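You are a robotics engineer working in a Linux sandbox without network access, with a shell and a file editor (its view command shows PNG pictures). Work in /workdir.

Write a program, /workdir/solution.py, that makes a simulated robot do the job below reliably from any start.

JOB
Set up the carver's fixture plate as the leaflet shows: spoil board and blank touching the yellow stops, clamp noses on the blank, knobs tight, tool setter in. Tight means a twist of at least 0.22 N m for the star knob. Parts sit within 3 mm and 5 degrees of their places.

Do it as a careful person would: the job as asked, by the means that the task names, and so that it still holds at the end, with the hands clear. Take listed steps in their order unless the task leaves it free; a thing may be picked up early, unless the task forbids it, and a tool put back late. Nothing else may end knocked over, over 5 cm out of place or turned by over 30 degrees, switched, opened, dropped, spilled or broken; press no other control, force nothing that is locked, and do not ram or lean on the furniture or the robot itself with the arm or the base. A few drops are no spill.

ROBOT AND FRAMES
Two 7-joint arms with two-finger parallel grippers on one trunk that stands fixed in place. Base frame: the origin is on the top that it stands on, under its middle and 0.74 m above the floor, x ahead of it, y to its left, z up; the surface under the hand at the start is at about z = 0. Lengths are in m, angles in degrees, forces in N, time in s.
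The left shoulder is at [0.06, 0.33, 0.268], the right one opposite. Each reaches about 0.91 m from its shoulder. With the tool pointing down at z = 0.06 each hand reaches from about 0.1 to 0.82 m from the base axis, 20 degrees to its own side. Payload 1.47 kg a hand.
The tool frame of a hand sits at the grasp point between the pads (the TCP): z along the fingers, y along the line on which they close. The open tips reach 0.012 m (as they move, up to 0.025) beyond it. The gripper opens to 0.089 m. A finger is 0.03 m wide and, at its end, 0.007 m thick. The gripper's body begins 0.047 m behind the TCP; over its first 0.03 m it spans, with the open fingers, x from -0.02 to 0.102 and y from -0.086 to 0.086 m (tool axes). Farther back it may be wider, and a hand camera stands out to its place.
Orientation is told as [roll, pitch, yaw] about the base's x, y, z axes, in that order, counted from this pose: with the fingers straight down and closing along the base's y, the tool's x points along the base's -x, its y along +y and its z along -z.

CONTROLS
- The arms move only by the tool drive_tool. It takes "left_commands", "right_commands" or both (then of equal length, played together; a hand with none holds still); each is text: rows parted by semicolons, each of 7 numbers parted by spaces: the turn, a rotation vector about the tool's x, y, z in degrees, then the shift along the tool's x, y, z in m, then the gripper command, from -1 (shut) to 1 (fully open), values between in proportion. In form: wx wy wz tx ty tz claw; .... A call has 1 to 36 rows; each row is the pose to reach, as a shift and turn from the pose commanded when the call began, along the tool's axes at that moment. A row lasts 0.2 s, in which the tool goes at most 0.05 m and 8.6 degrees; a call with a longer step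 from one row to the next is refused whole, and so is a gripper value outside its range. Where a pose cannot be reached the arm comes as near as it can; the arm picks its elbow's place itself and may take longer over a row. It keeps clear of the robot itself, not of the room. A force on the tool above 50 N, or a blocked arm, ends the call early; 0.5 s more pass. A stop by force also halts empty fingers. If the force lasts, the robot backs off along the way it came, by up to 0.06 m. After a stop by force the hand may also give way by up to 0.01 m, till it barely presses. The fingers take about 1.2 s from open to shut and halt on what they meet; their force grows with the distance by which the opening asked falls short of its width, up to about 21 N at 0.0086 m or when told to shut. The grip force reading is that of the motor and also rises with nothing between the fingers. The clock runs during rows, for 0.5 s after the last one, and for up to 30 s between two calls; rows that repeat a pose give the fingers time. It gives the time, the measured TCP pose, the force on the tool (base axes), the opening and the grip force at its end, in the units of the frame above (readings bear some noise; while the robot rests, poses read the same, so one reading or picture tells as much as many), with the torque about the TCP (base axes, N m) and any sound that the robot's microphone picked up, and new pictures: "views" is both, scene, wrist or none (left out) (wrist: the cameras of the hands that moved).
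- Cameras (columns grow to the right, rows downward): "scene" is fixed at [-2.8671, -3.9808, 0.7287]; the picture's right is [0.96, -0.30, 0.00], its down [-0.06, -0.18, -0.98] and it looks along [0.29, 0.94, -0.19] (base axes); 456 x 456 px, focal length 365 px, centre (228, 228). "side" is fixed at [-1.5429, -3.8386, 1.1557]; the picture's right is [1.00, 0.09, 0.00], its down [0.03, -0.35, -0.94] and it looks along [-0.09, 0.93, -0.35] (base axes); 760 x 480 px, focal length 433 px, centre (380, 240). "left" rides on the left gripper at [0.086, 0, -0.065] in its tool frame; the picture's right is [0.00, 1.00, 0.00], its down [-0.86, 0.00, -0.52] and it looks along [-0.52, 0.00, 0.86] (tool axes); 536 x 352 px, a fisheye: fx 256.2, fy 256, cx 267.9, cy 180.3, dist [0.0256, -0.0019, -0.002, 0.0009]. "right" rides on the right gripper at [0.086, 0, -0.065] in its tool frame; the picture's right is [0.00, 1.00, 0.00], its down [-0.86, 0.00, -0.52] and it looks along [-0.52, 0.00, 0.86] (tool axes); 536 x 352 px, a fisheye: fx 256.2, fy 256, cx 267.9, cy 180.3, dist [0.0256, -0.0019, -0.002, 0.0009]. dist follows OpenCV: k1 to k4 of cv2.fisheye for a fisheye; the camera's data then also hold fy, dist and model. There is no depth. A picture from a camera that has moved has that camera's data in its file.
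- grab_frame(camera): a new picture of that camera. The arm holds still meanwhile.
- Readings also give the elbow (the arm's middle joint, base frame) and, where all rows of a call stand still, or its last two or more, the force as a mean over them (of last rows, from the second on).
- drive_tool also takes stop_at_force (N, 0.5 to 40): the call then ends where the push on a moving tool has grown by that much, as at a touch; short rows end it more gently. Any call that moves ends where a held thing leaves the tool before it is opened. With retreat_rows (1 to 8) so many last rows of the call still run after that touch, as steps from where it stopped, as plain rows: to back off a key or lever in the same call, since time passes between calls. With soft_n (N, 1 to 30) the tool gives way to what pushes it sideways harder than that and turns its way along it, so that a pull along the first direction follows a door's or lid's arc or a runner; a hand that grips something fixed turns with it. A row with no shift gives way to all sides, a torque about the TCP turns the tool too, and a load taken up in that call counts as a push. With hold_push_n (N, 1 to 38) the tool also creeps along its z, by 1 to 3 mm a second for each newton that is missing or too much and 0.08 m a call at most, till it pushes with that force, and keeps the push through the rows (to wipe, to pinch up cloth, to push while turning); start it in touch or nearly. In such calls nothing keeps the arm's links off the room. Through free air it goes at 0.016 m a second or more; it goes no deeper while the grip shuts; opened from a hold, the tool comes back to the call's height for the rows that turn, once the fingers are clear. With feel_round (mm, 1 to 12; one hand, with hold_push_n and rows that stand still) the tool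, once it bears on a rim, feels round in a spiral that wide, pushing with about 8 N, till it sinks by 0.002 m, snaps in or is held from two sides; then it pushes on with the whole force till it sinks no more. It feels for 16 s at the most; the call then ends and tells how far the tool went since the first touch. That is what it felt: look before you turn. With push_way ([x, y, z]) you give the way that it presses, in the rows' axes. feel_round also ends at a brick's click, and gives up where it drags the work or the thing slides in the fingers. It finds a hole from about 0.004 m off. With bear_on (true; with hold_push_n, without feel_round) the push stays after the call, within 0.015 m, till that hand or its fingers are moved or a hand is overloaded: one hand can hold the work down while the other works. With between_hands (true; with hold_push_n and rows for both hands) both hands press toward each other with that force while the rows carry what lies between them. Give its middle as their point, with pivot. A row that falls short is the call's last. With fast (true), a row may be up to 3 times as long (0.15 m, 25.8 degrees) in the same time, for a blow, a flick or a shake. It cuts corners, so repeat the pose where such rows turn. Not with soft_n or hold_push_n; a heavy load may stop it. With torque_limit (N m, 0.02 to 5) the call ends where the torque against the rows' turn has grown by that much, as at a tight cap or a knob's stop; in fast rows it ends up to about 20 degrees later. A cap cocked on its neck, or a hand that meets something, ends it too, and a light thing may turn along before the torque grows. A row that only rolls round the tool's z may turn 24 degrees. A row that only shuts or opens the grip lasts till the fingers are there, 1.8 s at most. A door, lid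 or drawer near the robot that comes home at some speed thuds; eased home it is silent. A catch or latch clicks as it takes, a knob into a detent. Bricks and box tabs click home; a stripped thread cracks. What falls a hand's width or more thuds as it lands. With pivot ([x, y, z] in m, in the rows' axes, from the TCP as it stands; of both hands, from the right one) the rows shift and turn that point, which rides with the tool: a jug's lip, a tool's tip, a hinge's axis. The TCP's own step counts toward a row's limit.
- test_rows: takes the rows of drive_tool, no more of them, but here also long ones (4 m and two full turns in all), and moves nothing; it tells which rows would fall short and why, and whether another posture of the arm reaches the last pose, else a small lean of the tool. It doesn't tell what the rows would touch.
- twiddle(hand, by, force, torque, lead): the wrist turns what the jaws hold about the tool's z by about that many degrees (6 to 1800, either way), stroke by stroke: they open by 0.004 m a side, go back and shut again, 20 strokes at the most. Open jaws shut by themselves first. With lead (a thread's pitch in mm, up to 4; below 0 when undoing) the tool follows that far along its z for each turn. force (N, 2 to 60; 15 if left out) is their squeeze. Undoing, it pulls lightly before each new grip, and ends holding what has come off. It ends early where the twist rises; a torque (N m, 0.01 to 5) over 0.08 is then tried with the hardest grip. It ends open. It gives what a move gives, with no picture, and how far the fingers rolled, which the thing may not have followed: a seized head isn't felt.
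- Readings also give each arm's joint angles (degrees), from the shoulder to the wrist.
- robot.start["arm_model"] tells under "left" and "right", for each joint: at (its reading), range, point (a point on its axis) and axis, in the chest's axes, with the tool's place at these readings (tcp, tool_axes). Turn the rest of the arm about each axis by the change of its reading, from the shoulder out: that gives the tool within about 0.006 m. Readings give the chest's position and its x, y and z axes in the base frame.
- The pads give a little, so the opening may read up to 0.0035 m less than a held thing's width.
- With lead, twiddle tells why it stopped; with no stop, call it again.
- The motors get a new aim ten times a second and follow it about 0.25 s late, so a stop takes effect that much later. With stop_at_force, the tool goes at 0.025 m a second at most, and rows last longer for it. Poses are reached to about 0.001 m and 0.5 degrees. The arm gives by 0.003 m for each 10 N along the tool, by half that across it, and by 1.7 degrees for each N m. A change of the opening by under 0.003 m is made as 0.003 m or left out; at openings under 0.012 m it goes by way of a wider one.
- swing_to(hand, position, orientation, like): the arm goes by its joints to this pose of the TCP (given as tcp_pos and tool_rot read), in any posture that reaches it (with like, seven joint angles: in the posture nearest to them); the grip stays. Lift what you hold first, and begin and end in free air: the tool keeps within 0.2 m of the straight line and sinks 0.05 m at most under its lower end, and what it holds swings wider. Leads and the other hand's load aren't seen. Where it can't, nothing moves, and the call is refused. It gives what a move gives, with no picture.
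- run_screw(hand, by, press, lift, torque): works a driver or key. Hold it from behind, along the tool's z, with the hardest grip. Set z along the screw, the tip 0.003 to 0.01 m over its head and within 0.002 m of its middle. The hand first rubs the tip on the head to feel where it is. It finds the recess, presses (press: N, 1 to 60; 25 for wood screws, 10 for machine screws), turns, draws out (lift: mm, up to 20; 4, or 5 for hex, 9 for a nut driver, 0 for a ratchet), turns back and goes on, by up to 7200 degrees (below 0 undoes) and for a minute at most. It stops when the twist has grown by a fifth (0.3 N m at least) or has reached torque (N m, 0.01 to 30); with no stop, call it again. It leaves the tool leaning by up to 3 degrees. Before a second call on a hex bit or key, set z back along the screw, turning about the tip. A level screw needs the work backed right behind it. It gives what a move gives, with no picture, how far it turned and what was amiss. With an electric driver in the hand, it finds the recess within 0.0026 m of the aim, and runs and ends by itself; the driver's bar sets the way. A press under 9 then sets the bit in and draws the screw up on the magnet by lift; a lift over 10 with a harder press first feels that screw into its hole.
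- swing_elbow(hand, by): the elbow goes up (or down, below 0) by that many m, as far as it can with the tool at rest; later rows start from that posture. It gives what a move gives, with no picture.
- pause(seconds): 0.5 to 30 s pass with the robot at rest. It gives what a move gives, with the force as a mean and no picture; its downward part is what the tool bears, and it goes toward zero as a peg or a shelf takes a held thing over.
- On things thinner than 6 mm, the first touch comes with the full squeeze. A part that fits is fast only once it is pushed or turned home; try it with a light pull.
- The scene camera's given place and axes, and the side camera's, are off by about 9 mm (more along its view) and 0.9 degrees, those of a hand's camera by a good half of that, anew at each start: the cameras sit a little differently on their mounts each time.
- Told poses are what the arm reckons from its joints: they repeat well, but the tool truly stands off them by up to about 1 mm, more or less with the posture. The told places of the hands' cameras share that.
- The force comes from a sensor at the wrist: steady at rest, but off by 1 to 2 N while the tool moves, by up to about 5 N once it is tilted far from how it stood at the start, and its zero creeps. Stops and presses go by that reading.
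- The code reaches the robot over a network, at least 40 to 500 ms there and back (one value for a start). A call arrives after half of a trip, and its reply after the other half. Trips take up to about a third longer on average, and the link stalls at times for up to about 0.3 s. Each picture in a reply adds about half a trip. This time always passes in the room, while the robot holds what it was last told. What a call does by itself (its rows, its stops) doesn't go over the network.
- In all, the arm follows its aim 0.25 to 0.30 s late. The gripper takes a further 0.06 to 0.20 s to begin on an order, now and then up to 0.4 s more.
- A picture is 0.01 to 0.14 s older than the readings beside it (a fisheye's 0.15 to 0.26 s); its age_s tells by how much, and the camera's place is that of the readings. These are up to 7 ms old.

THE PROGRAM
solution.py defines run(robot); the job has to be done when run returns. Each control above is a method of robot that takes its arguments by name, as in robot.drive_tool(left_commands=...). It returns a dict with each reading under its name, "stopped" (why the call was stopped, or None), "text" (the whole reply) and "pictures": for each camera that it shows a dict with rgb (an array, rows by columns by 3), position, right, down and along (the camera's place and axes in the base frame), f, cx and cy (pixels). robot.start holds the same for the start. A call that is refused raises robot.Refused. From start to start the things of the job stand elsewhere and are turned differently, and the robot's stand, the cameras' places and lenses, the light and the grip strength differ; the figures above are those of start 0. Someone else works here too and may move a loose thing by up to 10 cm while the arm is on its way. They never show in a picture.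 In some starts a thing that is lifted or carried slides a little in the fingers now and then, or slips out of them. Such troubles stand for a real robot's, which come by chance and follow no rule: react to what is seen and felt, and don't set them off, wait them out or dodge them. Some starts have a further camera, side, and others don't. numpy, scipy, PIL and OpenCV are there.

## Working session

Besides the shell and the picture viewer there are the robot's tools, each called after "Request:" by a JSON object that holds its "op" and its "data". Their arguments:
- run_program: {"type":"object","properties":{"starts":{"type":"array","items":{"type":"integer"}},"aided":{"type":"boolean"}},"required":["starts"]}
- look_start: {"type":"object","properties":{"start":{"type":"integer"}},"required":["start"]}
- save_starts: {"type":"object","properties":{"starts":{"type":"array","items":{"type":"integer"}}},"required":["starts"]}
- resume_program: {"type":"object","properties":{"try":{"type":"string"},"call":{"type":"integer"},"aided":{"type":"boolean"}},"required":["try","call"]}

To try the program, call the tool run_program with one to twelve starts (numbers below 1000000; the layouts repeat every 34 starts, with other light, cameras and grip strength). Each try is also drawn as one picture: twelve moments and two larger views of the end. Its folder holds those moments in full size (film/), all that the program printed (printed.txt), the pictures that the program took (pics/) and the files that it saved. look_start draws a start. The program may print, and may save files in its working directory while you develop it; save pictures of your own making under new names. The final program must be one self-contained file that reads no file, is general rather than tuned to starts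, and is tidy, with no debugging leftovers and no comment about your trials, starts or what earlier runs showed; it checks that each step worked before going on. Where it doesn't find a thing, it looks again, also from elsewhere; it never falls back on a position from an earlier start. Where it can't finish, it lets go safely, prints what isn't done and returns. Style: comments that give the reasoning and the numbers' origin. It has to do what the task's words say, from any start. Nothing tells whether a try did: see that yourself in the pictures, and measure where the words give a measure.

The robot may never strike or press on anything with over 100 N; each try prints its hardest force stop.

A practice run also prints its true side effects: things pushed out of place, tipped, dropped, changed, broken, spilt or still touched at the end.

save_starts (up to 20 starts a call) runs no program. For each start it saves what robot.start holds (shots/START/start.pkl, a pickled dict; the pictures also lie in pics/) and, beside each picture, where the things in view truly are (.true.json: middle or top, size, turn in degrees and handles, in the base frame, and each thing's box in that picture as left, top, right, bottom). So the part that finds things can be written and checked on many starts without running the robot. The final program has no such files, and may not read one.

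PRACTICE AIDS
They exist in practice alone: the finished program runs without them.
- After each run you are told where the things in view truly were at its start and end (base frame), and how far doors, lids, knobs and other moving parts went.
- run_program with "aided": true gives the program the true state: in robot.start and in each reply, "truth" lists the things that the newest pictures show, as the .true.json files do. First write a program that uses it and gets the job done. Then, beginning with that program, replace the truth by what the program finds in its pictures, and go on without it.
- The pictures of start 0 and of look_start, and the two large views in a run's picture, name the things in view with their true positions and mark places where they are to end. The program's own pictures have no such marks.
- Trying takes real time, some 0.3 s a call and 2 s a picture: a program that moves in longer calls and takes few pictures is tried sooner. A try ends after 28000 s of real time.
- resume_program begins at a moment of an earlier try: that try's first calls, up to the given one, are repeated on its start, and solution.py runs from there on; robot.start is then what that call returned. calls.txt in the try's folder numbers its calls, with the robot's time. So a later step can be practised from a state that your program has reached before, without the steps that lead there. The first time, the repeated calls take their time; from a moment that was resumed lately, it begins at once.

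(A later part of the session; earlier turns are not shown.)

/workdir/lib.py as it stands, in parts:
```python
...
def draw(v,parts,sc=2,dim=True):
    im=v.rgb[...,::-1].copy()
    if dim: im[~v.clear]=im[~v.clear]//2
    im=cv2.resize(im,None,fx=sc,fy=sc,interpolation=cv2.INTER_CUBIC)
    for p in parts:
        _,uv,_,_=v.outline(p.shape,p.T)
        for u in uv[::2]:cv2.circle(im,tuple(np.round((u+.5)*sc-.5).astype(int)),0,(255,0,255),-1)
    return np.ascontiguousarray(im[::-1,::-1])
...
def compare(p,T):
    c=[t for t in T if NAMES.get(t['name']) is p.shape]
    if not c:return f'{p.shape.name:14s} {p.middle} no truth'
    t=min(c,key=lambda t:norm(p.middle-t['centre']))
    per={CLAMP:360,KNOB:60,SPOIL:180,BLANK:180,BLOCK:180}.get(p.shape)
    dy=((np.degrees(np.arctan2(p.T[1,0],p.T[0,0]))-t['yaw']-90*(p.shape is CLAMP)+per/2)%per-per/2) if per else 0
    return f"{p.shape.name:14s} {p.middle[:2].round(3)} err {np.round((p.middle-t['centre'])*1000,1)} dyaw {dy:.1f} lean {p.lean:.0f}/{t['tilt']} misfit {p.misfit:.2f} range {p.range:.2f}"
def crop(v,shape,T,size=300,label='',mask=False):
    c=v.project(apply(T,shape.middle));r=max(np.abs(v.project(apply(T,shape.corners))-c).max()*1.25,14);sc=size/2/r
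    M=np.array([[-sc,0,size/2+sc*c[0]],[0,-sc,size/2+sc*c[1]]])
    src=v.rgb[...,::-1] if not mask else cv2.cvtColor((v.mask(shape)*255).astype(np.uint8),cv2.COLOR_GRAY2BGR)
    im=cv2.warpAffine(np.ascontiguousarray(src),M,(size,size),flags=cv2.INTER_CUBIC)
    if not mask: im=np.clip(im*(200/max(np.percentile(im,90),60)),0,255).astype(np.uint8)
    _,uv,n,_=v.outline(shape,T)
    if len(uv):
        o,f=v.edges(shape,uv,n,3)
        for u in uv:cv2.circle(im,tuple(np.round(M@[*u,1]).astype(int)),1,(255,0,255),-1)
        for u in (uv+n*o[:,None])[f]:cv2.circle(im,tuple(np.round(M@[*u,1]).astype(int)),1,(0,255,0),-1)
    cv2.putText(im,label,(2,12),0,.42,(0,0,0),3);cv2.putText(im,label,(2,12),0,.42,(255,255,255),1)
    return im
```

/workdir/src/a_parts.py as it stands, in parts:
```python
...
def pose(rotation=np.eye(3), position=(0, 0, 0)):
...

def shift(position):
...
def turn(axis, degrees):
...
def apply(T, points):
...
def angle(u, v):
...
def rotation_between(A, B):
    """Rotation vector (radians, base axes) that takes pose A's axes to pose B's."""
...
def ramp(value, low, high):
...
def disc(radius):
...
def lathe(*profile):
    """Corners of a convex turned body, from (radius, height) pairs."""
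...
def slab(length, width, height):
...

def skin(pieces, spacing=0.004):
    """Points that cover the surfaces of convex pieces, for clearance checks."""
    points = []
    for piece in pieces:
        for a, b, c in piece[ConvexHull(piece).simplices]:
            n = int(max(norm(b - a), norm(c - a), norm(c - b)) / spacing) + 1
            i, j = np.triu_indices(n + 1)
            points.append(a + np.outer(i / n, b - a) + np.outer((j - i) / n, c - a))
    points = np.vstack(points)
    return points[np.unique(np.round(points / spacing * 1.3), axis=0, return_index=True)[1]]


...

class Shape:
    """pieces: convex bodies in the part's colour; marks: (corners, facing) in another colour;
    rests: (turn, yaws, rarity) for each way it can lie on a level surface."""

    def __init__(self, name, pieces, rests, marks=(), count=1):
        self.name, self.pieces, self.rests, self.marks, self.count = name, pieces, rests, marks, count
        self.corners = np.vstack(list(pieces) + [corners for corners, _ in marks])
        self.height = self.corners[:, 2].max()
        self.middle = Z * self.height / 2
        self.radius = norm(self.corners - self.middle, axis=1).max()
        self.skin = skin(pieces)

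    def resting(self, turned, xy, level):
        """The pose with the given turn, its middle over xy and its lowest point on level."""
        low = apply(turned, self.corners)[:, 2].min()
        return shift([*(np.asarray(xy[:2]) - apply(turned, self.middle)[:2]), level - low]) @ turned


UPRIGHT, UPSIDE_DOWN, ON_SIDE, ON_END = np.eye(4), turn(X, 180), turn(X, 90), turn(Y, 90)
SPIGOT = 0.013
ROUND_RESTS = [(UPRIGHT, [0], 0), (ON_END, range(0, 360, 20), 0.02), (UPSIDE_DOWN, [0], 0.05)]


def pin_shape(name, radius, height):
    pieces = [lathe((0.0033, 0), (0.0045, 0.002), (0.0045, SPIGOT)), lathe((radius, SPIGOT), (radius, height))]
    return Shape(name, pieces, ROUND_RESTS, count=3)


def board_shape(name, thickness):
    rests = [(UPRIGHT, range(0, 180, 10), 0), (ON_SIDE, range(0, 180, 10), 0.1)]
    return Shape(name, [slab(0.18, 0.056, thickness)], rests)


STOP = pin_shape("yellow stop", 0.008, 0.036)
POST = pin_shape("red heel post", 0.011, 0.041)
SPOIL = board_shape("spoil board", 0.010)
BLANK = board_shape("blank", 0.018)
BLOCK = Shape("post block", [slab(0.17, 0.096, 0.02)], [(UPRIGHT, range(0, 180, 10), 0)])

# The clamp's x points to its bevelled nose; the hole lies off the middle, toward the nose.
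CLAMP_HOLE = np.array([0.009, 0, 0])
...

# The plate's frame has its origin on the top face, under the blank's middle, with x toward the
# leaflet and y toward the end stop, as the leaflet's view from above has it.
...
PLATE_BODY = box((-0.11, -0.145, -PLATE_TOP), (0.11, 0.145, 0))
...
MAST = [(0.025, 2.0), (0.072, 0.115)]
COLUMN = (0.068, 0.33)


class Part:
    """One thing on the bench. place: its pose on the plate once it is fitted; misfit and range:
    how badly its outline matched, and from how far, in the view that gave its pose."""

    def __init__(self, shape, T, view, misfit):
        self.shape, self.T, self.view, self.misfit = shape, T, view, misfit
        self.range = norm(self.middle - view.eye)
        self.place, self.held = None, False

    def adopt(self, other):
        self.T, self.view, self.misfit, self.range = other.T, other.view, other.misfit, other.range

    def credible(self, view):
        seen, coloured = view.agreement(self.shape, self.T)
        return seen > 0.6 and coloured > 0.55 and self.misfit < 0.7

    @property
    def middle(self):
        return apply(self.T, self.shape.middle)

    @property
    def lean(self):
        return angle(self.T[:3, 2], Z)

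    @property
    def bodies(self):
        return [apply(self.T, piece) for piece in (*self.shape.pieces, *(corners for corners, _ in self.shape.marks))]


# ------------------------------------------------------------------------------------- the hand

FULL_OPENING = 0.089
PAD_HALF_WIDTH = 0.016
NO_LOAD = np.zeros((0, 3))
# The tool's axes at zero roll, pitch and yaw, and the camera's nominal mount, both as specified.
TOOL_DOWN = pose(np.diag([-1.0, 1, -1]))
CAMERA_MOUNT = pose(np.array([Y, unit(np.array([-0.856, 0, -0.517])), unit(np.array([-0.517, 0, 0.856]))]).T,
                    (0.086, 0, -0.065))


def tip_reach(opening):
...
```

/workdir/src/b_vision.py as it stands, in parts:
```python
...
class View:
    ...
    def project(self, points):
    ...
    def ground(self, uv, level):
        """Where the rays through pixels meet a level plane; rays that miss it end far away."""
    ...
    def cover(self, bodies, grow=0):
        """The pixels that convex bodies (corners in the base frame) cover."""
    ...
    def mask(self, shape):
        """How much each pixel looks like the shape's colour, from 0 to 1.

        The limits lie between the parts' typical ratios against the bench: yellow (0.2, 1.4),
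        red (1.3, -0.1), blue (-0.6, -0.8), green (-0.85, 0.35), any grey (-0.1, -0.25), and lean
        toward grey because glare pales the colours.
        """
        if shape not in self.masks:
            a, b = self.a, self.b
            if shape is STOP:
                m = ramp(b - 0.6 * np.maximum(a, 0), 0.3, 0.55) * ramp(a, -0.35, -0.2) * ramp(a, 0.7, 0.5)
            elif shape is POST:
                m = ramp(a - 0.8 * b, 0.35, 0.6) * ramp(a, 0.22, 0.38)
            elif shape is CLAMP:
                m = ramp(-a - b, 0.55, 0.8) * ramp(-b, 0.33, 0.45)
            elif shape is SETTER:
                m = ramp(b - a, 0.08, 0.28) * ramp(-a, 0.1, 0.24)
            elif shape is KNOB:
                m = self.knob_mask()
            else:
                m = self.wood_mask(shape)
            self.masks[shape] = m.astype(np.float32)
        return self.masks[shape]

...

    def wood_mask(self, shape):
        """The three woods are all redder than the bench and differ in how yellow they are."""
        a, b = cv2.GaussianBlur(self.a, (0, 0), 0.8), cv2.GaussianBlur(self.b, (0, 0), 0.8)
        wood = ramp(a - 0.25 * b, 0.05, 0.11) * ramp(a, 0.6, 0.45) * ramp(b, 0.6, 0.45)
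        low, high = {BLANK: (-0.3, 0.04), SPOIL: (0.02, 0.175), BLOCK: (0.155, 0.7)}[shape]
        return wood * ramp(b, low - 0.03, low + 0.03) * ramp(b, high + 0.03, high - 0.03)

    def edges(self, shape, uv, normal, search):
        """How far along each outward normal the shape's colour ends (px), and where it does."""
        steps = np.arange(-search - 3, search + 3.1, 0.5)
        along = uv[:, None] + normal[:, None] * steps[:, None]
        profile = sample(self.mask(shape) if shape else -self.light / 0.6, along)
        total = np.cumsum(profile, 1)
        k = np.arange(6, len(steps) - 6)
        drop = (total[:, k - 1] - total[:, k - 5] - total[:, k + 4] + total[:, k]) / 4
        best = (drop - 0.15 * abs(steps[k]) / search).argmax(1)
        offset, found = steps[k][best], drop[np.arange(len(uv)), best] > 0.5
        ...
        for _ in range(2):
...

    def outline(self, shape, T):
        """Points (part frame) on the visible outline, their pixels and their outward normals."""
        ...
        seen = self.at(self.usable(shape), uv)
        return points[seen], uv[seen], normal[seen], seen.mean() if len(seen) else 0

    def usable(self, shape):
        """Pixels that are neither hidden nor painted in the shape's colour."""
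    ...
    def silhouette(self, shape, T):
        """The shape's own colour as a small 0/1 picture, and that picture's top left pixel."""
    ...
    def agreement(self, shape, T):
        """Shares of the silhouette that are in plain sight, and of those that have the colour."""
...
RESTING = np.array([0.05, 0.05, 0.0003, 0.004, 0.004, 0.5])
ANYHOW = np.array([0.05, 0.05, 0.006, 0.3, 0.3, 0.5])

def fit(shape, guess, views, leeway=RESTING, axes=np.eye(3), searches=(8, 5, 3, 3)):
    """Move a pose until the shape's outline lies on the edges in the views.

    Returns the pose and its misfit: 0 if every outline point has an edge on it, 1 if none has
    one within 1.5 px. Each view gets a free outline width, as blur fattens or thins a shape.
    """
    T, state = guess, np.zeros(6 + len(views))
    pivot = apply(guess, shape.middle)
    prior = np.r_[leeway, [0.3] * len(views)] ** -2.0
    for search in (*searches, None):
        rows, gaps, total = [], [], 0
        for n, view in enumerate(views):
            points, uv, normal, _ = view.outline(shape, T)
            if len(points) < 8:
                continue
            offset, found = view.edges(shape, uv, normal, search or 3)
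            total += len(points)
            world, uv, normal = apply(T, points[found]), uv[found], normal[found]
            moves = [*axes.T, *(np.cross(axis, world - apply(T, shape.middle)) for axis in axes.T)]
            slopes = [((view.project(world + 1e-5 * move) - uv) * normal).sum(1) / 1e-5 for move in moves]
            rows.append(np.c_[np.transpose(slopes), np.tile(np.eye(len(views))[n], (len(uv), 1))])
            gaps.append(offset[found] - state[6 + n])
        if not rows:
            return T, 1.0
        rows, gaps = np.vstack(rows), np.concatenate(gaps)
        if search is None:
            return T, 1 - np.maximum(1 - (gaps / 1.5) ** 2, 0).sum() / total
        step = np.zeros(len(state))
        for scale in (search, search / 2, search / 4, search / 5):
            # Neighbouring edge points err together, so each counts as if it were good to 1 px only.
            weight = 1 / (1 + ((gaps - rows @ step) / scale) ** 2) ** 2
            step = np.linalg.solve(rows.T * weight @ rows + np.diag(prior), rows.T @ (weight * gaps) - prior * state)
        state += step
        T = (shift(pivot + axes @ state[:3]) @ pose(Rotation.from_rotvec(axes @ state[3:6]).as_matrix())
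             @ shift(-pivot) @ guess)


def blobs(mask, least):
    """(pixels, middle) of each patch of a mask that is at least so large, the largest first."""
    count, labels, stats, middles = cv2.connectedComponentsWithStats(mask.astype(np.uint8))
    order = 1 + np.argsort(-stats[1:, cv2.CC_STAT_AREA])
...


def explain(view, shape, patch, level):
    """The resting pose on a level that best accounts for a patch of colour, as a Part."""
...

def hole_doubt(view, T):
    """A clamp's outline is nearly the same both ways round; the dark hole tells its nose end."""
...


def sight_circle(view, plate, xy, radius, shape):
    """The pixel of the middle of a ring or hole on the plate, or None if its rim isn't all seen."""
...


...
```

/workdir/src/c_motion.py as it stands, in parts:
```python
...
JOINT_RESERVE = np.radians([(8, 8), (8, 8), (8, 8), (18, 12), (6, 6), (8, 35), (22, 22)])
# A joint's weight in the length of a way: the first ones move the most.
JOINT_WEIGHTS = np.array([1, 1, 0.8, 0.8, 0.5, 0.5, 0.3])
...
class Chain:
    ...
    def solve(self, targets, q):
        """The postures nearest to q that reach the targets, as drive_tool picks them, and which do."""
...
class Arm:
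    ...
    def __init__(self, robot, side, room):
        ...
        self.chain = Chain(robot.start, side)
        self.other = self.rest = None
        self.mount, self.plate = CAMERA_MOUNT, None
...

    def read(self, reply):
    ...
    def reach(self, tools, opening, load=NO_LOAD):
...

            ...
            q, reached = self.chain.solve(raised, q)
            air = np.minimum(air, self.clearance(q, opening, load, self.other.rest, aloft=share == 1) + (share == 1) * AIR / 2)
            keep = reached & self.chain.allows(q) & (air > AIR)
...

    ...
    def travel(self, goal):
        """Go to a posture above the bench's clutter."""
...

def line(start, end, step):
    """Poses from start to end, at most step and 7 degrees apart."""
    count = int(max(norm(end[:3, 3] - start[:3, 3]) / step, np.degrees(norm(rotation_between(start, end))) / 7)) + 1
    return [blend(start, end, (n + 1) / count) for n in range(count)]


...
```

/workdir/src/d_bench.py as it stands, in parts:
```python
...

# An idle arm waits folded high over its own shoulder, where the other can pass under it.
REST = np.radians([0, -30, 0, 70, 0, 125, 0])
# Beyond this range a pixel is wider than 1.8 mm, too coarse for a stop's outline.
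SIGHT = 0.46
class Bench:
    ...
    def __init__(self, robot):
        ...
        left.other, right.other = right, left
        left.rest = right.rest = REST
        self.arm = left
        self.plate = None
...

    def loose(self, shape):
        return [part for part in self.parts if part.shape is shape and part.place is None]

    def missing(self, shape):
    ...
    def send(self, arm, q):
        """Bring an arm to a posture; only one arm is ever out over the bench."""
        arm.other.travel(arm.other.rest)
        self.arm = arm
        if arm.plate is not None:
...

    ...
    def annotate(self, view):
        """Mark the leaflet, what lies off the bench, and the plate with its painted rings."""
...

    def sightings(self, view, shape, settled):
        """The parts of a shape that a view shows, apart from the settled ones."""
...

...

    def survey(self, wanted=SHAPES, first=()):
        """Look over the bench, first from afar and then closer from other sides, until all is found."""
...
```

```bash
cd /workdir && python3 - <<'E'
p='/workdir/src/a_parts.py';s=open(p).read()
a=s.index("class Shape:");b=s.index("# The plate's frame has its origin")
s=s[:a]+'''class Shape:
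    """A kind of part.

    pieces: convex bodies in its colour; marks: (corners, facing) of patches in another colour;
    rests: (turn, yaws, rarity) for each way it can lie, rarer ones being further from upright;
    pinches: (closing axis, width, point to hold, how far the tips may pass below that point);
    spin: the turn about z after which it looks the same again.
    """

    def __init__(self, name, pieces, rests, pinches=(), spin=360, marks=(), count=1):
        self.name, self.pieces, self.rests, self.pinches = name, pieces, rests, pinches
        self.spin, self.marks, self.count = spin, marks, count
        self.corners = np.vstack(list(pieces) + [corners for corners, _ in marks])
        self.height = self.corners[:, 2].max()
        self.middle = Z * self.height / 2
        self.radius = norm(self.corners - self.middle, axis=1).max()
        self.skin = skin(pieces)

    def resting(self, turned, xy, level):
        """The pose with the given turn, its middle over xy and its lowest point on level."""
        low = apply(turned, self.corners)[:, 2].min()
        return shift([*(np.asarray(xy[:2]) - apply(turned, self.middle)[:2]), level - low]) @ turned


UPRIGHT, UPSIDE_DOWN, ON_SIDE, ON_END = np.eye(4), turn(X, 180), turn(X, 90), turn(Y, -90)
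ROUND = 15
ROUND_RESTS = [(UPRIGHT, [0], 0), (ON_END, range(0, 360, 20), 0.03), (UPSIDE_DOWN, [0], 0.1)]
SPIGOT = 0.013


def pin_shape(name, radius, height):
    """The tips end 6 mm above the head's shoulder, and so above the plate."""
    pieces = [lathe((0.0033, 0), (0.0045, 0.002), (0.0045, SPIGOT)), lathe((radius, SPIGOT), (radius, height))]
    return Shape(name, pieces, ROUND_RESTS, [(Y, 2 * radius, 0.029 * Z, 0.01)], ROUND, count=3)


def board_shape(name, thickness):
    """Held 23 mm off the middle, the fingers come down between the studs and the stops."""
    rests = [(UPRIGHT, range(0, 180, 10), 0), (ON_SIDE, range(0, 180, 10), 0.2)]
    pinches = [(axis, width, np.array([x, 0, thickness / 2]), depth) for x in (0, -0.023, 0.023)
               for axis, width, depth in ((Y, 0.056, 0.003), (Z, thickness, -0.008))]
    return Shape(name, [slab(0.18, 0.056, thickness)], rests, pinches, 180)


STOP = pin_shape("yellow stop", 0.008, 0.036)
POST = pin_shape("red heel post", 0.011, 0.041)
SPOIL = board_shape("spoil board", 0.010)
BLANK = board_shape("blank", 0.018)
BLOCK = Shape("post block", [slab(0.17, 0.096, 0.02)], [(UPRIGHT, range(0, 180, 10), 0)])

# The clamp's x points to its bevelled nose; the hole lies off the middle, toward the nose.
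CLAMP_HOLE = np.array([0.009, 0, 0])
CLAMP = Shape(
    "strap clamp",
    [np.array([(x, y, z) for y in (-0.012, 0.012)
               for x, z in ((0.041, 0), (0.041, 0.003), (0.028, 0.01), (-0.041, 0.01), (-0.041, 0))])],
    [(UPRIGHT, range(0, 360, 12), 0), (ON_END, range(0, 360, 30), 0.1), (UPSIDE_DOWN, range(0, 360, 12), 0.12),
     (ON_SIDE, range(0, 360, 12), 0.2), (inv(ON_SIDE), range(0, 360, 12), 0.2)],
    [(axis, width, np.array([x, 0, 0.005]), 0.003) for x in (0.009, -0.008, 0.021) for axis, width in ((Y, 0.024), (Z, 0.01))],
    marks=[(lathe((0.0045, 0.01)) + CLAMP_HOLE, Z), (lathe((0.0045, 0)) + CLAMP_HOLE, -Z)], count=3)

# Six lobes round a core, on a brass hub. The first lobe lies on x, so pads along y meet two each.
KNOB = Shape(
    "star knob",
    [lathe((0.0145, 0.011), (0.0145, 0.023))]
    + [apply(turn(Z, a), lathe((0.005, 0.011), (0.005, 0.023))[::2] + 0.0125 * X) for a in range(0, 360, 60)],
    [(UPRIGHT, range(0, 60, 15), 0), (ON_SIDE, range(0, 360, 30), 0.1), (UPSIDE_DOWN, range(0, 60, 15), 0.12)],
    [(Y, 0.032, 0.017 * Z, 0.008)], 60, [(lathe((0.008, 0), (0.008, 0.011)), -Z)], count=3)

SETTER = Shape("tool setter", [lathe((0.016, 0), (0.016, 0.027))],
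               [(UPRIGHT, [0], 0), (ON_END, range(0, 360, 20), 0.1), (UPSIDE_DOWN, [0], 0.2)],
               [(Y, 0.032, 0.02 * Z, 0.007)], ROUND, [(lathe((0.0095, 0.027), (0.0095, 0.031)), Z)])

PINS, BOARDS, WOODS = (STOP, POST), (SPOIL, BLANK), (SPOIL, BLANK, BLOCK)
COLOURS = [(STOP,), (POST,), WOODS, (CLAMP,), (KNOB,), (SETTER,)]
SHAPES = sum(COLOURS, ())

'''+s[b:]
a=s.index("class Part:");b=s.index("# ------------------------------------------------------------------------------------- the hand")
s=s[:a]+s[b:]
s=s.replace("COLUMN = (0.068, 0.33)\n\n\n","COLUMN = (0.068, 0.33)\n\n")
open(p,'w').write(s)

p='/workdir/src/b_vision.py';s=open(p).read()
a=s.index("    def wood_mask");b=s.index("    def edges")
s=s[:a]+'''    def wood_kind(self, patch):
        """Against the bench round it, the blank is 0.0 yellower and 0.5 darker (log units),
        the spoil board 0.06 and 0.25, the block 0.19 and 0.05."""
        around = (cv2.dilate(patch.astype(np.uint8), disc(14)) > 0) & self.clear & (abs(self.a) < 0.06) & (abs(self.b) < 0.12)
        tone = np.median(self.b[patch])
        if around.sum() > 50:
            darker = np.percentile(self.light[around], 70) - np.median(self.light[patch])
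            tone += 0.08 * (0.38 - darker) - np.median(self.b[around])
        return BLANK if tone < 0.028 else SPOIL if tone < 0.135 else BLOCK

'''+s[b:]
s=s.replace('''                m = self.wood_mask(shape)
''','''                m = ramp(a - 0.25 * b, 0.05, 0.11) * ramp(a, 0.5, 0.38) * ramp(b, 0.55, 0.42)
''')
s=s.replace('''red (1.3, -0.1), blue (-0.6, -0.8), green (-0.85, 0.35), any grey (-0.1, -0.25), and lean
        toward grey because glare pales the colours.''','''red (1.3, -0.1), blue (-0.6, -0.8), green (-0.85, 0.35), wood (0.2, 0.1), any grey
        (-0.1, -0.25). They lean toward grey because glare pales the colours.''')
a=s.index("def fit(");b=s.index("def blobs(")
s=s[:a]+'''def fit(shape, guess, views, leeway=RESTING, axes=np.eye(3), searches=(8, 5, 3, 3)):
    """Move a pose until the shape's outline lies on the edges in the views.

    Returns the pose and its misfit: 0 if every outline point has an edge on it, 1 if none has
    one within 1.5 px. Blur fattens or thins a shape, so each view gets an outline width of its
    own; all but the last may also slip a little, as the arm's error differs with its posture.
    """
    T, state = guess, np.zeros(6 + 3 * len(views))
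    pivot = apply(guess, shape.middle)
    prior = np.r_[leeway, [0.3, 0.4, 0.4] * (len(views) - 1), 0.3, 0.01, 0.01] ** -2.0
    for search in (*searches, None):
        rows, gaps, total = [], [], 0
        for n, view in enumerate(views):
            points, uv, normal = view.outline(shape, T)
            if len(points) < 8:
                continue
            own = np.kron(np.eye(len(views))[n], np.c_[np.ones(len(uv)), normal])
            offset, found = view.edges(shape, uv + normal * (own @ state[6:])[:, None], normal, search or 3)
            total += len(points)
            world = apply(T, points)
            moves = [*axes.T, *(np.cross(axis, world - apply(T, shape.middle)) for axis in axes.T)]
            slopes = [((view.project(world + 1e-5 * move) - uv) * normal).sum(1) / 1e-5 for move in moves]
            rows.append(np.c_[np.transpose(slopes), own][found])
            gaps.append(offset[found])
        if not rows:
            return T, 1.0
        rows, gaps = np.vstack(rows), np.concatenate(gaps)
        if search is None:
            return T, 1 - np.maximum(1 - (gaps / 1.5) ** 2, 0).sum() / total
        step = np.zeros(len(state))
        for scale in (search, search / 2, search / 4, search / 5):
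            # Neighbouring edge points err together, so each counts as if it were good to 1 px only.
            weight = 1 / (1 + ((gaps - rows @ step) / scale) ** 2) ** 2
            step = np.linalg.solve(rows.T * weight @ rows + np.diag(prior), rows.T @ (weight * gaps) - prior * state)
        state += step
        T = (shift(pivot + axes @ state[:3]) @ pose(Rotation.from_rotvec(axes @ state[3:6]).as_matrix())
             @ shift(-pivot) @ guess)


'''+s[b:]
s=s.replace("        return points[seen], uv[seen], normal[seen], seen.mean() if len(seen) else 0\n","        return points[seen], uv[seen], normal[seen]\n")
s=s.replace('''    def edges(self, shape, uv''','''    def edges(self, shape, uv''')
s=s.replace('''    def outline(self, shape, T):''','''    def outline(self, shape, T):''')
a=s.index("def explain(");b=s.index("def hole_doubt(")
s=s[:a]+'''def guess_poses(view, shape, patch, levels):
    """The few resting poses that best account for a patch of colour, each with its rarity."""
    pixels = np.argwhere(patch)[:, ::-1]
    low, high, middle = pixels.min(0), pixels.max(0), pixels.mean(0)
    rim = int(1.3 * shape.radius * view.focal[0] / norm(view.ground(middle, max(levels)) - view.eye)) + 4
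    # A covered pixel counts +1 if it belongs to the patch, -1 if it has another colour, 0 if hidden.
    evidence = np.where(patch, 1, np.minimum(2 * view.mask(shape) - 1, 0)) * view.usable(shape)
    evidence = np.pad(evidence.astype(np.float32), rim)[low[1]:high[1] + 2 * rim + 1, low[0]:high[0] + 2 * rim + 1]
    scored = []
    for level, (turned, yaws, rarity) in itertools.product(levels, shape.rests):
        for yaw in yaws:
            rest = turn(Z, yaw) @ turned
            height = apply(shape.resting(rest, (0, 0), level), shape.middle)[2]
            image, origin = view.silhouette(shape, shape.resting(rest, view.ground(middle, height), level))
            if (np.array(image.shape) <= evidence.shape).all():
                _, score, _, corner = cv2.minMaxLoc(cv2.matchTemplate(evidence, image, cv2.TM_CCORR))
                spot = view.ground(middle + low - rim + corner - origin, height)
                scored.append((score * (1 - rarity), shape.resting(rest, spot, level), rarity + 0.1 * (level > min(levels))))
    scored.sort(key=lambda guess: -guess[0])
    guesses = []
    for score, T, rarity in scored:
        fresh = all(norm(rotation_between(T, other)) > 0.5 or abs(T[2, 3] - other[2, 3]) > 0.005 for other, _ in guesses)
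        # The upright pose is always tried, as it is by far the likeliest.
        first_upright = T[2, 2] > 0.9 and not any(other[2, 2] > 0.9 for other, _ in guesses)
        if score > 0 and (first_upright or (fresh and len(guesses) < 4 and score > 0.8 * scored[0][0])):
            guesses.append((T, rarity))
    return guesses


'''+s[b:]
s=s.replace('''def sight_circle(''','''class Part:
    """One thing on the bench, in the pose that best suits the views that show it.

    held: its pose in the tool frame while it is in a hand; place: its pose on the plate once fitted.
    """

    def __init__(self, shape, guesses, views):
        self.shape, self.held, self.place = shape, None, None
        self.settle(guesses, views)

    def settle(self, guesses, views):
        def tried(T, rarity, leeway):
            T, misfit = fit(self.shape, T, views, leeway)
            doubt = hole_doubt(views[-1], T) if self.shape is CLAMP else 0
            return misfit + rarity + doubt, misfit, T, rarity

        results = sorted((tried(T, rarity, RESTING) for T, rarity in guesses), key=lambda result: result[0])
        self.guesses = [(T, rarity) for _, _, T, rarity in results]
        if results[0][1] > 0.25 and spread(views, apply(results[0][2], self.shape.middle)) > 25:
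            # It may lean on something, which only views from different sides can tell.
            results += [tried(T, rarity + 0.13, ANYHOW) for T, rarity in self.guesses[:3]]
        _, self.misfit, self.T, _ = min(results, key=lambda result: result[0])
        self.views = views

    def take_in(self, sighting):
        """Weigh a new sighting together with the earlier views that bear it out."""
        earlier = [view for view in self.views if sighting.shown_in(view)]
        earlier.sort(key=lambda view: -norm(view.eye - sighting.middle))
        kept = self.guesses[:1] if earlier and self.shape is sighting.shape else []
        self.shape = sighting.shape
        self.settle(sighting.guesses + kept, earlier[-2:] + sighting.views)

    def shown_in(self, view):
        seen, coloured = view.agreement(self.shape, self.T)
        return seen > 0.6 and coloured > 0.55

    @property
    def middle(self):
        return apply(self.T, self.shape.middle)

    @property
    def range(self):
        return min(norm(self.middle - view.eye) for view in self.views)

    @property
    def lean(self):
        return angle(self.T[:3, 2], Z)

    @property
    def bodies(self):
        return [apply(self.T, piece) for piece in (*self.shape.pieces, *(corners for corners, _ in self.shape.marks))]


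def spread(views, point):
    """The widest angle between the lines on which views see a point."""
    return max(angle(a.eye - point, b.eye - point) for a in views for b in views)


def sight_circle(''')
open(p,'w').write(s)

p='/workdir/src/d_bench.py';s=open(p).read()
a=s.index("    def sightings(");b=s.index("    def survey(")
s=s[:a]+'''    def levels(self, view, uv, shape):
        """The heights of the flat tops on which a part seen at a pixel may rest."""
        tops = [apply(self.plate, PLATE_BODY)]
        tops += [part.bodies[0] for part in self.parts if part.shape in WOODS and part.held is None
                 and (shape not in WOODS or part.place is not None)]
        levels = []
        for corners in sorted(tops, key=lambda corners: -corners[:, 2].max()):
            level = corners[:, 2].max()
            outside = beyond(corners, view.ground(uv, level + 0.01))
            if outside < 0.006:
                levels.append(level)
            if outside < -0.008:
                return levels
        return levels + [0]

    def sightings(self, view, colour, settled):
        """The parts of one colour that a view shows, apart from the settled ones."""
        left_over = (view.mask(colour[0]) > 0.5) & view.usable(colour[0])
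        left_over &= ~view.cover([body for part in settled for body in part.bodies], 4)
        left_over = cv2.morphologyEx(left_over.astype(np.uint8), cv2.MORPH_OPEN, disc(1)) > 0
        found, patches = [], blobs(left_over, 25)
        while patches and len(found) < 4:
            patch, middle = patches.pop(0)
            distance = norm(view.ground(middle, 0.015) - view.eye)
            # Seen end on, the slimmest part still fills a sixth of its bounding circle.
            filled = patch.sum() / (np.pi * (view.focal[0] * colour[0].radius / distance) ** 2)
            if distance > SIGHT or not 0.07 < filled < 2.5:
                continue
            shape = view.wood_kind(patch) if colour is WOODS else colour[0]
            guesses = guess_poses(view, shape, patch, self.levels(view, middle, shape))
            if guesses and (part := Part(shape, guesses, [view])).shown_in(view) and part.misfit < 0.7:
                found.append(part)
                patches += blobs(patch & ~view.cover(part.bodies, 4), 25)
        return found

    def digest(self, view, focus=None):
        """Bring the list of parts up to date with a view; focus is measured afresh in any case."""
        self.annotate(view)
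        for colour in COLOURS:
            settled, open_to_change, gone = [], [], []
            for part in (part for part in self.parts if part.shape in colour):
                seen, coloured = view.agreement(part.shape, part.T)
                distance = norm(part.middle - view.eye)
                better = distance < 0.85 * part.range or len(part.views) == 1 or coloured < 0.6
                if part.place is not None or part.held is not None:
                    settled.append(part)
                elif seen > 0.6 and coloured < 0.25 and distance < SIGHT:
                    gone.append(part)
                else:
                    (open_to_change if part is focus or (seen > 0.7 and better) else settled).append(part)
            for new in self.sightings(view, colour, settled):
                # It is a known part if it lies where that one does, or else if that one has vanished.
                same = ([part for part in open_to_change if beyond(np.vstack(part.bodies), new.middle) < 0.012]
                        or [part for part in gone if part.shape is new.shape])
                if same:
                    old = min(same, key=lambda part: norm(part.middle - new.middle))
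                    old.take_in(new)
                    (gone if old in gone else open_to_change).remove(old)
                else:
                    self.parts.append(new)
            self.parts = [part for part in self.parts if part not in gone]
            for shape in colour:
                while self.missing(shape) < 0:
                    self.parts.remove(max(self.loose(shape), key=lambda part: part.misfit + part.range))

'''+s[b:]
s=s.replace("if part.shape is shape and part.place is None]","if part.shape is shape and part.place is None and part.held is None]")
s=s.replace('''        arm.other.travel(arm.other.rest)
''','''        arm.other.retire()
''').replace("        left.rest = right.rest = REST\n","")
s=s.replace('''# An idle arm waits folded high over its own shoulder, where the other can pass under it.
REST = np.radians([0, -30, 0, 70, 0, 125, 0])
''','')
open(p,'w').write(s)

p='/workdir/src/c_motion.py';s=open(p).read()
s=s.replace("self.other = self.rest = None","self.other = None").replace("self.other.rest","REST")
s=s.replace('''# A joint's weight''','''# An idle arm waits folded high over its own shoulder, where the other can pass under it.
REST = np.radians([0, -30, 0, 70, 0, 125, 0])
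# A joint's weight''')
s=s.replace('''

def line(start''','''
    def retire(self):
        if abs(self.q - REST).max() > 0.15:
            self.travel(REST)


def line(start''')
open(p,'w').write(s)

p='/workdir/src/a_parts.py';s=open(p).read()
s=s.replace('''def skin(pieces''','''def beyond(corners, points):
    """How far points lie outside a convex body as seen from above, below zero inside."""
    sides = ConvexHull(corners[:, :2]).equations
    return (points[..., :2] @ sides[:, :2].T + sides[:, 2]).max(-1)


def skin(pieces''')
open(p,'w').write(s)
p='/workdir/lib.py';s=open(p).read()
s=s.replace("_,uv,_,_=v.outline","_,uv,_=v.outline").replace("_,uv,n,_=v.outline","_,uv,n=v.outline").replace("range {p.range:.2f}\"","range {p.range:.2f} n{len(p.views)}\"")
open(p,'w').write(s)
E
python3 t6.py 007_start0 007_start9 007_start23
```

```text
007_start0 rms [0.13 0.18] plates [array([ 0.3326, -0.1017,  0.018 ]), array([ 0.3329, -0.1017,  0.018 ])] leaflet [ 0.5856 -0.1453] [[0.581, -0.148, 0.133]]
time 2.4 missing {}
   blank          [0.347 0.155] err [ 1.1  1.3 -0.3] dyaw 0.1 lean 0/0 misfit 0.17 range 0.31 n2
   post block     [0.45  0.173] err [-2.6 -0.2 -0.5] dyaw 0.6 lean 0/0 misfit 0.16 range 0.36 n2
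   red heel post  [0.614 0.264] err [-0.2  0.4 -0.5] dyaw 0.0 lean 0/0 misfit 0.03 range 0.28 n1
   red heel post  [0.445 0.328] err [ 0.2 -0.6 -0.5] dyaw 0.0 lean 0/0 misfit 0.01 range 0.29 n1
   red heel post  [ 0.185 -0.003] err [-0.6  0.3 -0. ] dyaw 0.0 lean 90/90 misfit 0.16 range 0.28 n1
   spoil board    [0.095 0.148] err [-0.5 -0.9 -0.2] dyaw 0.7 lean 0/0 misfit 0.16 range 0.36 n2
   star knob      [ 0.177 -0.374] err [ 1.8  0.6 -0.5] dyaw 1.3 lean 0/0 misfit 0.20 range 0.34 n2
   star knob      [ 0.417 -0.547] err [-0.2  2.  -0.5] dyaw -1.2 lean 0/0 misfit 0.35 range 0.39 n1
   star knob      [ 0.363 -0.462] err [-0.   0.  -0.5] dyaw -0.2 lean 0/0 misfit 0.19 range 0.28 n2
   strap clamp    [ 0.16  -0.242] err [ 0.   0.8 -0. ] dyaw 0.0 lean 0/0 misfit 0.37 range 0.37 n1
   strap clamp    [ 0.342 -0.364] err [ 1.5 -1.1 -0.1] dyaw 0.5 lean 0/0 misfit 0.13 range 0.37 n2
   strap clamp    [ 0.475 -0.449] err [1.2 2.4 0.3] dyaw -0.3 lean 0/0 misfit 0.19 range 0.34 n2
   tool setter    [ 0.167 -0.479] err [-0.6  1.4 -0.5] dyaw 0.0 lean 0/0 misfit 0.23 range 0.31 n1
   yellow stop    [0.53  0.227] err [-2.9 -1.   0.1] dyaw 0.0 lean 90/90 misfit 0.48 range 0.31 n2
   yellow stop    [0.632 0.103] err [  3.1  -9.3 -10. ] dyaw 0.0 lean 90/0 misfit 0.09 range 0.39 n1
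   yellow stop    [0.324 0.308] err [-1.3  0.8 -0. ] dyaw 0.0 lean 0/0 misfit 0.17 range 0.26 n1
after close views; missing {}
   blank          [0.346 0.154] err [ 0.2  0.5 -0.3] dyaw -0.4 lean 0/0 misfit 0.23 range 0.21 n3
   post block     [0.452 0.173] err [-0.8 -0.3 -0.7] dyaw 0.1 lean 0/0 misfit 0.15 range 0.22 n3
   red heel post  [0.613 0.264] err [-0.7 -0.1 -0.6] dyaw 0.0 lean 0/0 misfit 0.10 range 0.20 n2
   red heel post  [0.446 0.33 ] err [ 0.6  0.9 -0.2] dyaw 0.0 lean 0/0 misfit 0.03 range 0.23 n2
   red heel post  [ 0.186 -0.002] err [-0.   0.8 -0.1] dyaw 0.0 lean 90/90 misfit 0.15 range 0.20 n2
   yellow stop    [0.531 0.228] err [-1.6  0.1  0.2] dyaw 0.0 lean 90/90 misfit 0.31 range 0.21 n3
   yellow stop    [0.627 0.114] err [-1.5  1.5 -0.1] dyaw 0.0 lean 0/0 misfit 0.21 range 0.26 n2
   yellow stop    [0.325 0.307] err [ 0.1  0.  -0.2] dyaw 0.0 lean 0/0 misfit 0.26 range 0.24 n2
007_start9 rms [0.15 0.13] plates [array([0.3325, 0.0979, 0.018 ]), array([0.3327, 0.0977, 0.018 ])] leaflet [0.621  0.0953] [[0.619, 0.101, 0.133]]
time 2.7 missing {'yellow stop': 1}
   blank          [0.353 0.386] err [-1.   0.6  0.1] dyaw -0.4 lean 0/0 misfit 0.35 range 0.31 n2
   post block     [0.451 0.374] err [-1.8  1.4  0. ] dyaw -0.5 lean 0/0 misfit 0.09 range 0.35 n1
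   red heel post  [0.365 0.526] err [ 0.3  0.2 -0.5] dyaw 0.0 lean 0/0 misfit 0.10 range 0.28 n1
   red heel post  [0.2   0.298] err [ 0.8  0.2 -0.6] dyaw 0.0 lean 0/0 misfit 0.08 range 0.31 n2
   red heel post  [0.113 0.261] err [-0.5  2.4 -0.5] dyaw 0.0 lean 0/0 misfit 0.02 range 0.43 n1
   spoil board    [0.27  0.353] err [-2.1  1.   0.1] dyaw -0.1 lean 1/0 misfit 0.23 range 0.33 n2
   star knob      [ 0.224 -0.107] err [ 0.   0.8 -0.6] dyaw -0.9 lean 0/0 misfit 0.31 range 0.37 n2
   star knob      [ 0.365 -0.127] err [ 0.7 -0.8 -0.7] dyaw -2.6 lean 0/0 misfit 0.28 range 0.35 n3
   star knob      [ 0.164 -0.197] err [ 0.5  1.1 -0.5] dyaw -1.2 lean 0/0 misfit 0.11 range 0.35 n1
   strap clamp    [0.471 0.059] err [-1.7 -0.1 -0. ] dyaw 0.0 lean 0/0 misfit 0.18 range 0.35 n1
   strap clamp    [ 0.426 -0.241] err [-0.9  1.4 -0.1] dyaw -0.2 lean 0/0 misfit 0.11 range 0.35 n2
   strap clamp    [ 0.128 -0.076] err [2.  1.2 0. ] dyaw -0.7 lean 0/0 misfit 0.10 range 0.43 n1
   tool setter    [ 0.442 -0.086] err [-1.5 -0.7 -0.6] dyaw 0.0 lean 0/0 misfit 0.11 range 0.38 n2
   yellow stop    [0.282 0.479] err [-0.3  0.7 -0.1] dyaw 0.0 lean 0/0 misfit 0.26 range 0.28 n2
   yellow stop    [0.552 0.37 ] err [ 0.1  0.1 -0.1] dyaw 0.0 lean 0/0 misfit 0.38 range 0.37 n2
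after close views; missing {}
   blank          [0.354 0.384] err [ 0.1 -0.7  0.1] dyaw -0.4 lean 0/0 misfit 0.30 range 0.25 n3
   post block     [0.453 0.373] err [-0.2 -0.  -0.9] dyaw -0.3 lean 1/0 misfit 0.18 range 0.19 n3
   red heel post  [0.366 0.525] err [ 0.6 -1.3 -0.8] dyaw 0.0 lean 0/0 misfit 0.16 range 0.19 n2
   red heel post  [0.199 0.298] err [ 0.3  0.1 -0.7] dyaw 0.0 lean 0/0 misfit 0.10 range 0.21 n3
   red heel post  [0.114 0.26 ] err [ 0.2  0.7 -0.5] dyaw 0.0 lean 0/0 misfit 0.24 range 0.22 n2
   spoil board    [0.271 0.351] err [-0.6 -1.   0.2] dyaw -0.1 lean 0/0 misfit 0.20 range 0.26 n3
   star knob      [ 0.365 -0.126] err [ 1.2  0.4 -0.5] dyaw -0.1 lean 0/0 misfit 0.22 range 0.21 n3
   strap clamp    [0.474 0.058] err [ 0.6 -0.6  0. ] dyaw 0.1 lean 0/0 misfit 0.14 range 0.27 n2
   strap clamp    [ 0.425 -0.241] err [-1.9  0.8 -0.2] dyaw -0.3 lean 0/0 misfit 0.20 range 0.22 n3
   tool setter    [ 0.445 -0.085] err [ 0.5 -0.5 -0.7] dyaw 0.0 lean 0/0 misfit 0.30 range 0.19 n3
   yellow stop    [0.282 0.478] err [ 0.1 -0.1 -0.3] dyaw 0.0 lean 0/0 misfit 0.25 range 0.21 n3
   yellow stop    [0.552 0.37 ] err [ 0.1 -0.4 -0.2] dyaw 0.0 lean 0/0 misfit 0.26 range 0.21 n3
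   yellow stop    [0.094 0.124] err [-2.3  1.4 -0. ] dyaw 0.0 lean 0/0 misfit 0.37 range 0.21 n2
007_start23 rms [0.16 0.18] plates [array([ 0.3327, -0.0024,  0.018 ]), array([ 0.3328, -0.002 ,  0.018 ])] leaflet [ 0.6251 -0.0332] [[0.622, -0.032, 0.133]]
time 2.4 missing {}
   blank          [0.345 0.274] err [-0.6  0.9  0. ] dyaw 0.0 lean 0/0 misfit 0.25 range 0.31 n2
   post block     [0.452 0.275] err [-0.6  1.6  0. ] dyaw -0.1 lean 0/0 misfit 0.16 range 0.34 n1
   red heel post  [0.491 0.393] err [-0.5 -0.6 -0.5] dyaw 0.0 lean 0/0 misfit 0.16 range 0.29 n1
   red heel post  [0.288 0.252] err [-0.6  0.7 -0.6] dyaw 0.0 lean 0/0 misfit 0.02 range 0.31 n2
   red heel post  [0.131 0.085] err [ -3.4  -1.2 -10. ] dyaw 0.0 lean 90/19 misfit 0.38 range 0.30 n1
   spoil board    [0.076 0.163] err [-1.7 -0.1 -0.3] dyaw -0.2 lean 0/0 misfit 0.11 range 0.35 n2
   star knob      [ 0.179 -0.175] err [ 0.  -0.2 -0.6] dyaw 0.3 lean 0/0 misfit 0.10 range 0.35 n2
   star knob      [ 0.448 -0.304] err [ 0.  -0.5 -0.5] dyaw 0.5 lean 0/0 misfit 0.26 range 0.35 n2
   star knob      [ 0.392 -0.404] err [-0.1  0.4 -0.5] dyaw 1.0 lean 0/0 misfit 0.31 range 0.40 n1
   strap clamp    [ 0.15  -0.258] err [-1.7  0.5  0. ] dyaw -0.4 lean 0/0 misfit 0.14 range 0.34 n2
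   strap clamp    [ 0.482 -0.125] err [-2.3 -1.2  0.1] dyaw -0.3 lean 0/0 misfit 0.30 range 0.35 n2
   strap clamp    [ 0.22  -0.375] err [ 0.7 -1.9 -0. ] dyaw -176.1 lean 0/0 misfit 0.56 range 0.31 n1
   tool setter    [ 0.524 -0.418] err [-0.8  0.1 -0.5] dyaw 0.0 lean 0/0 misfit 0.32 range 0.32 n1
   yellow stop    [0.185 0.249] err [ 0.3 -1.7 -0. ] dyaw 0.0 lean 0/0 misfit 0.13 range 0.32 n1
   yellow stop    [0.244 0.227] err [-0.1 -1.8 -0. ] dyaw 0.0 lean 0/0 misfit 0.11 range 0.30 n1
   yellow stop    [ 0.491 -0.009] err [ 0.1 -1.2 -0. ] dyaw 0.0 lean 0/0 misfit 0.09 range 0.32 n1
after close views; missing {}
   blank          [0.345 0.273] err [-0.6  0.2 -0.5] dyaw 0.1 lean 0/0 misfit 0.24 range 0.18 n3
   post block     [0.453 0.273] err [-0.1  0.2 -0.8] dyaw 0.1 lean 0/0 misfit 0.12 range 0.21 n3
   red heel post  [0.491 0.393] err [-0.9 -0.6 -0.5] dyaw 0.0 lean 0/0 misfit 0.12 range 0.21 n2
   red heel post  [0.288 0.252] err [-0.8  0.5 -0.6] dyaw 0.0 lean 0/0 misfit 0.07 range 0.18 n3
   red heel post  [0.134 0.085] err [-0.2 -0.5 -1.5] dyaw 0.0 lean 18/19 misfit 0.07 range 0.20 n3
   spoil board    [0.076 0.163] err [-1.8 -0.4 -0.5] dyaw -0.2 lean 0/0 misfit 0.20 range 0.26 n3
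   star knob      [ 0.179 -0.175] err [ 0.  -0.2 -0.7] dyaw -0.0 lean 0/0 misfit 0.13 range 0.20 n3
   star knob      [ 0.448 -0.305] err [-0.  -0.7 -0.6] dyaw -0.1 lean 0/0 misfit 0.28 range 0.20 n3
   star knob      [ 0.392 -0.404] err [-0.1 -0.2 -0.4] dyaw 0.4 lean 0/0 misfit 0.38 range 0.20 n2
   strap clamp    [ 0.152 -0.257] err [0.1 1.4 0.1] dyaw -0.6 lean 0/0 misfit 0.14 range 0.23 n3
   strap clamp    [ 0.219 -0.374] err [-0.4 -0.5  0. ] dyaw -0.1 lean 0/0 misfit 0.11 range 0.21 n2
   yellow stop    [0.184 0.251] err [-0.6 -0.  -0.6] dyaw 0.0 lean 0/0 misfit 0.11 range 0.20 n3
   yellow stop    [0.243 0.227] err [-1.  -1.6 -0.1] dyaw 0.0 lean 0/0 misfit 0.12 range 0.22 n2
```

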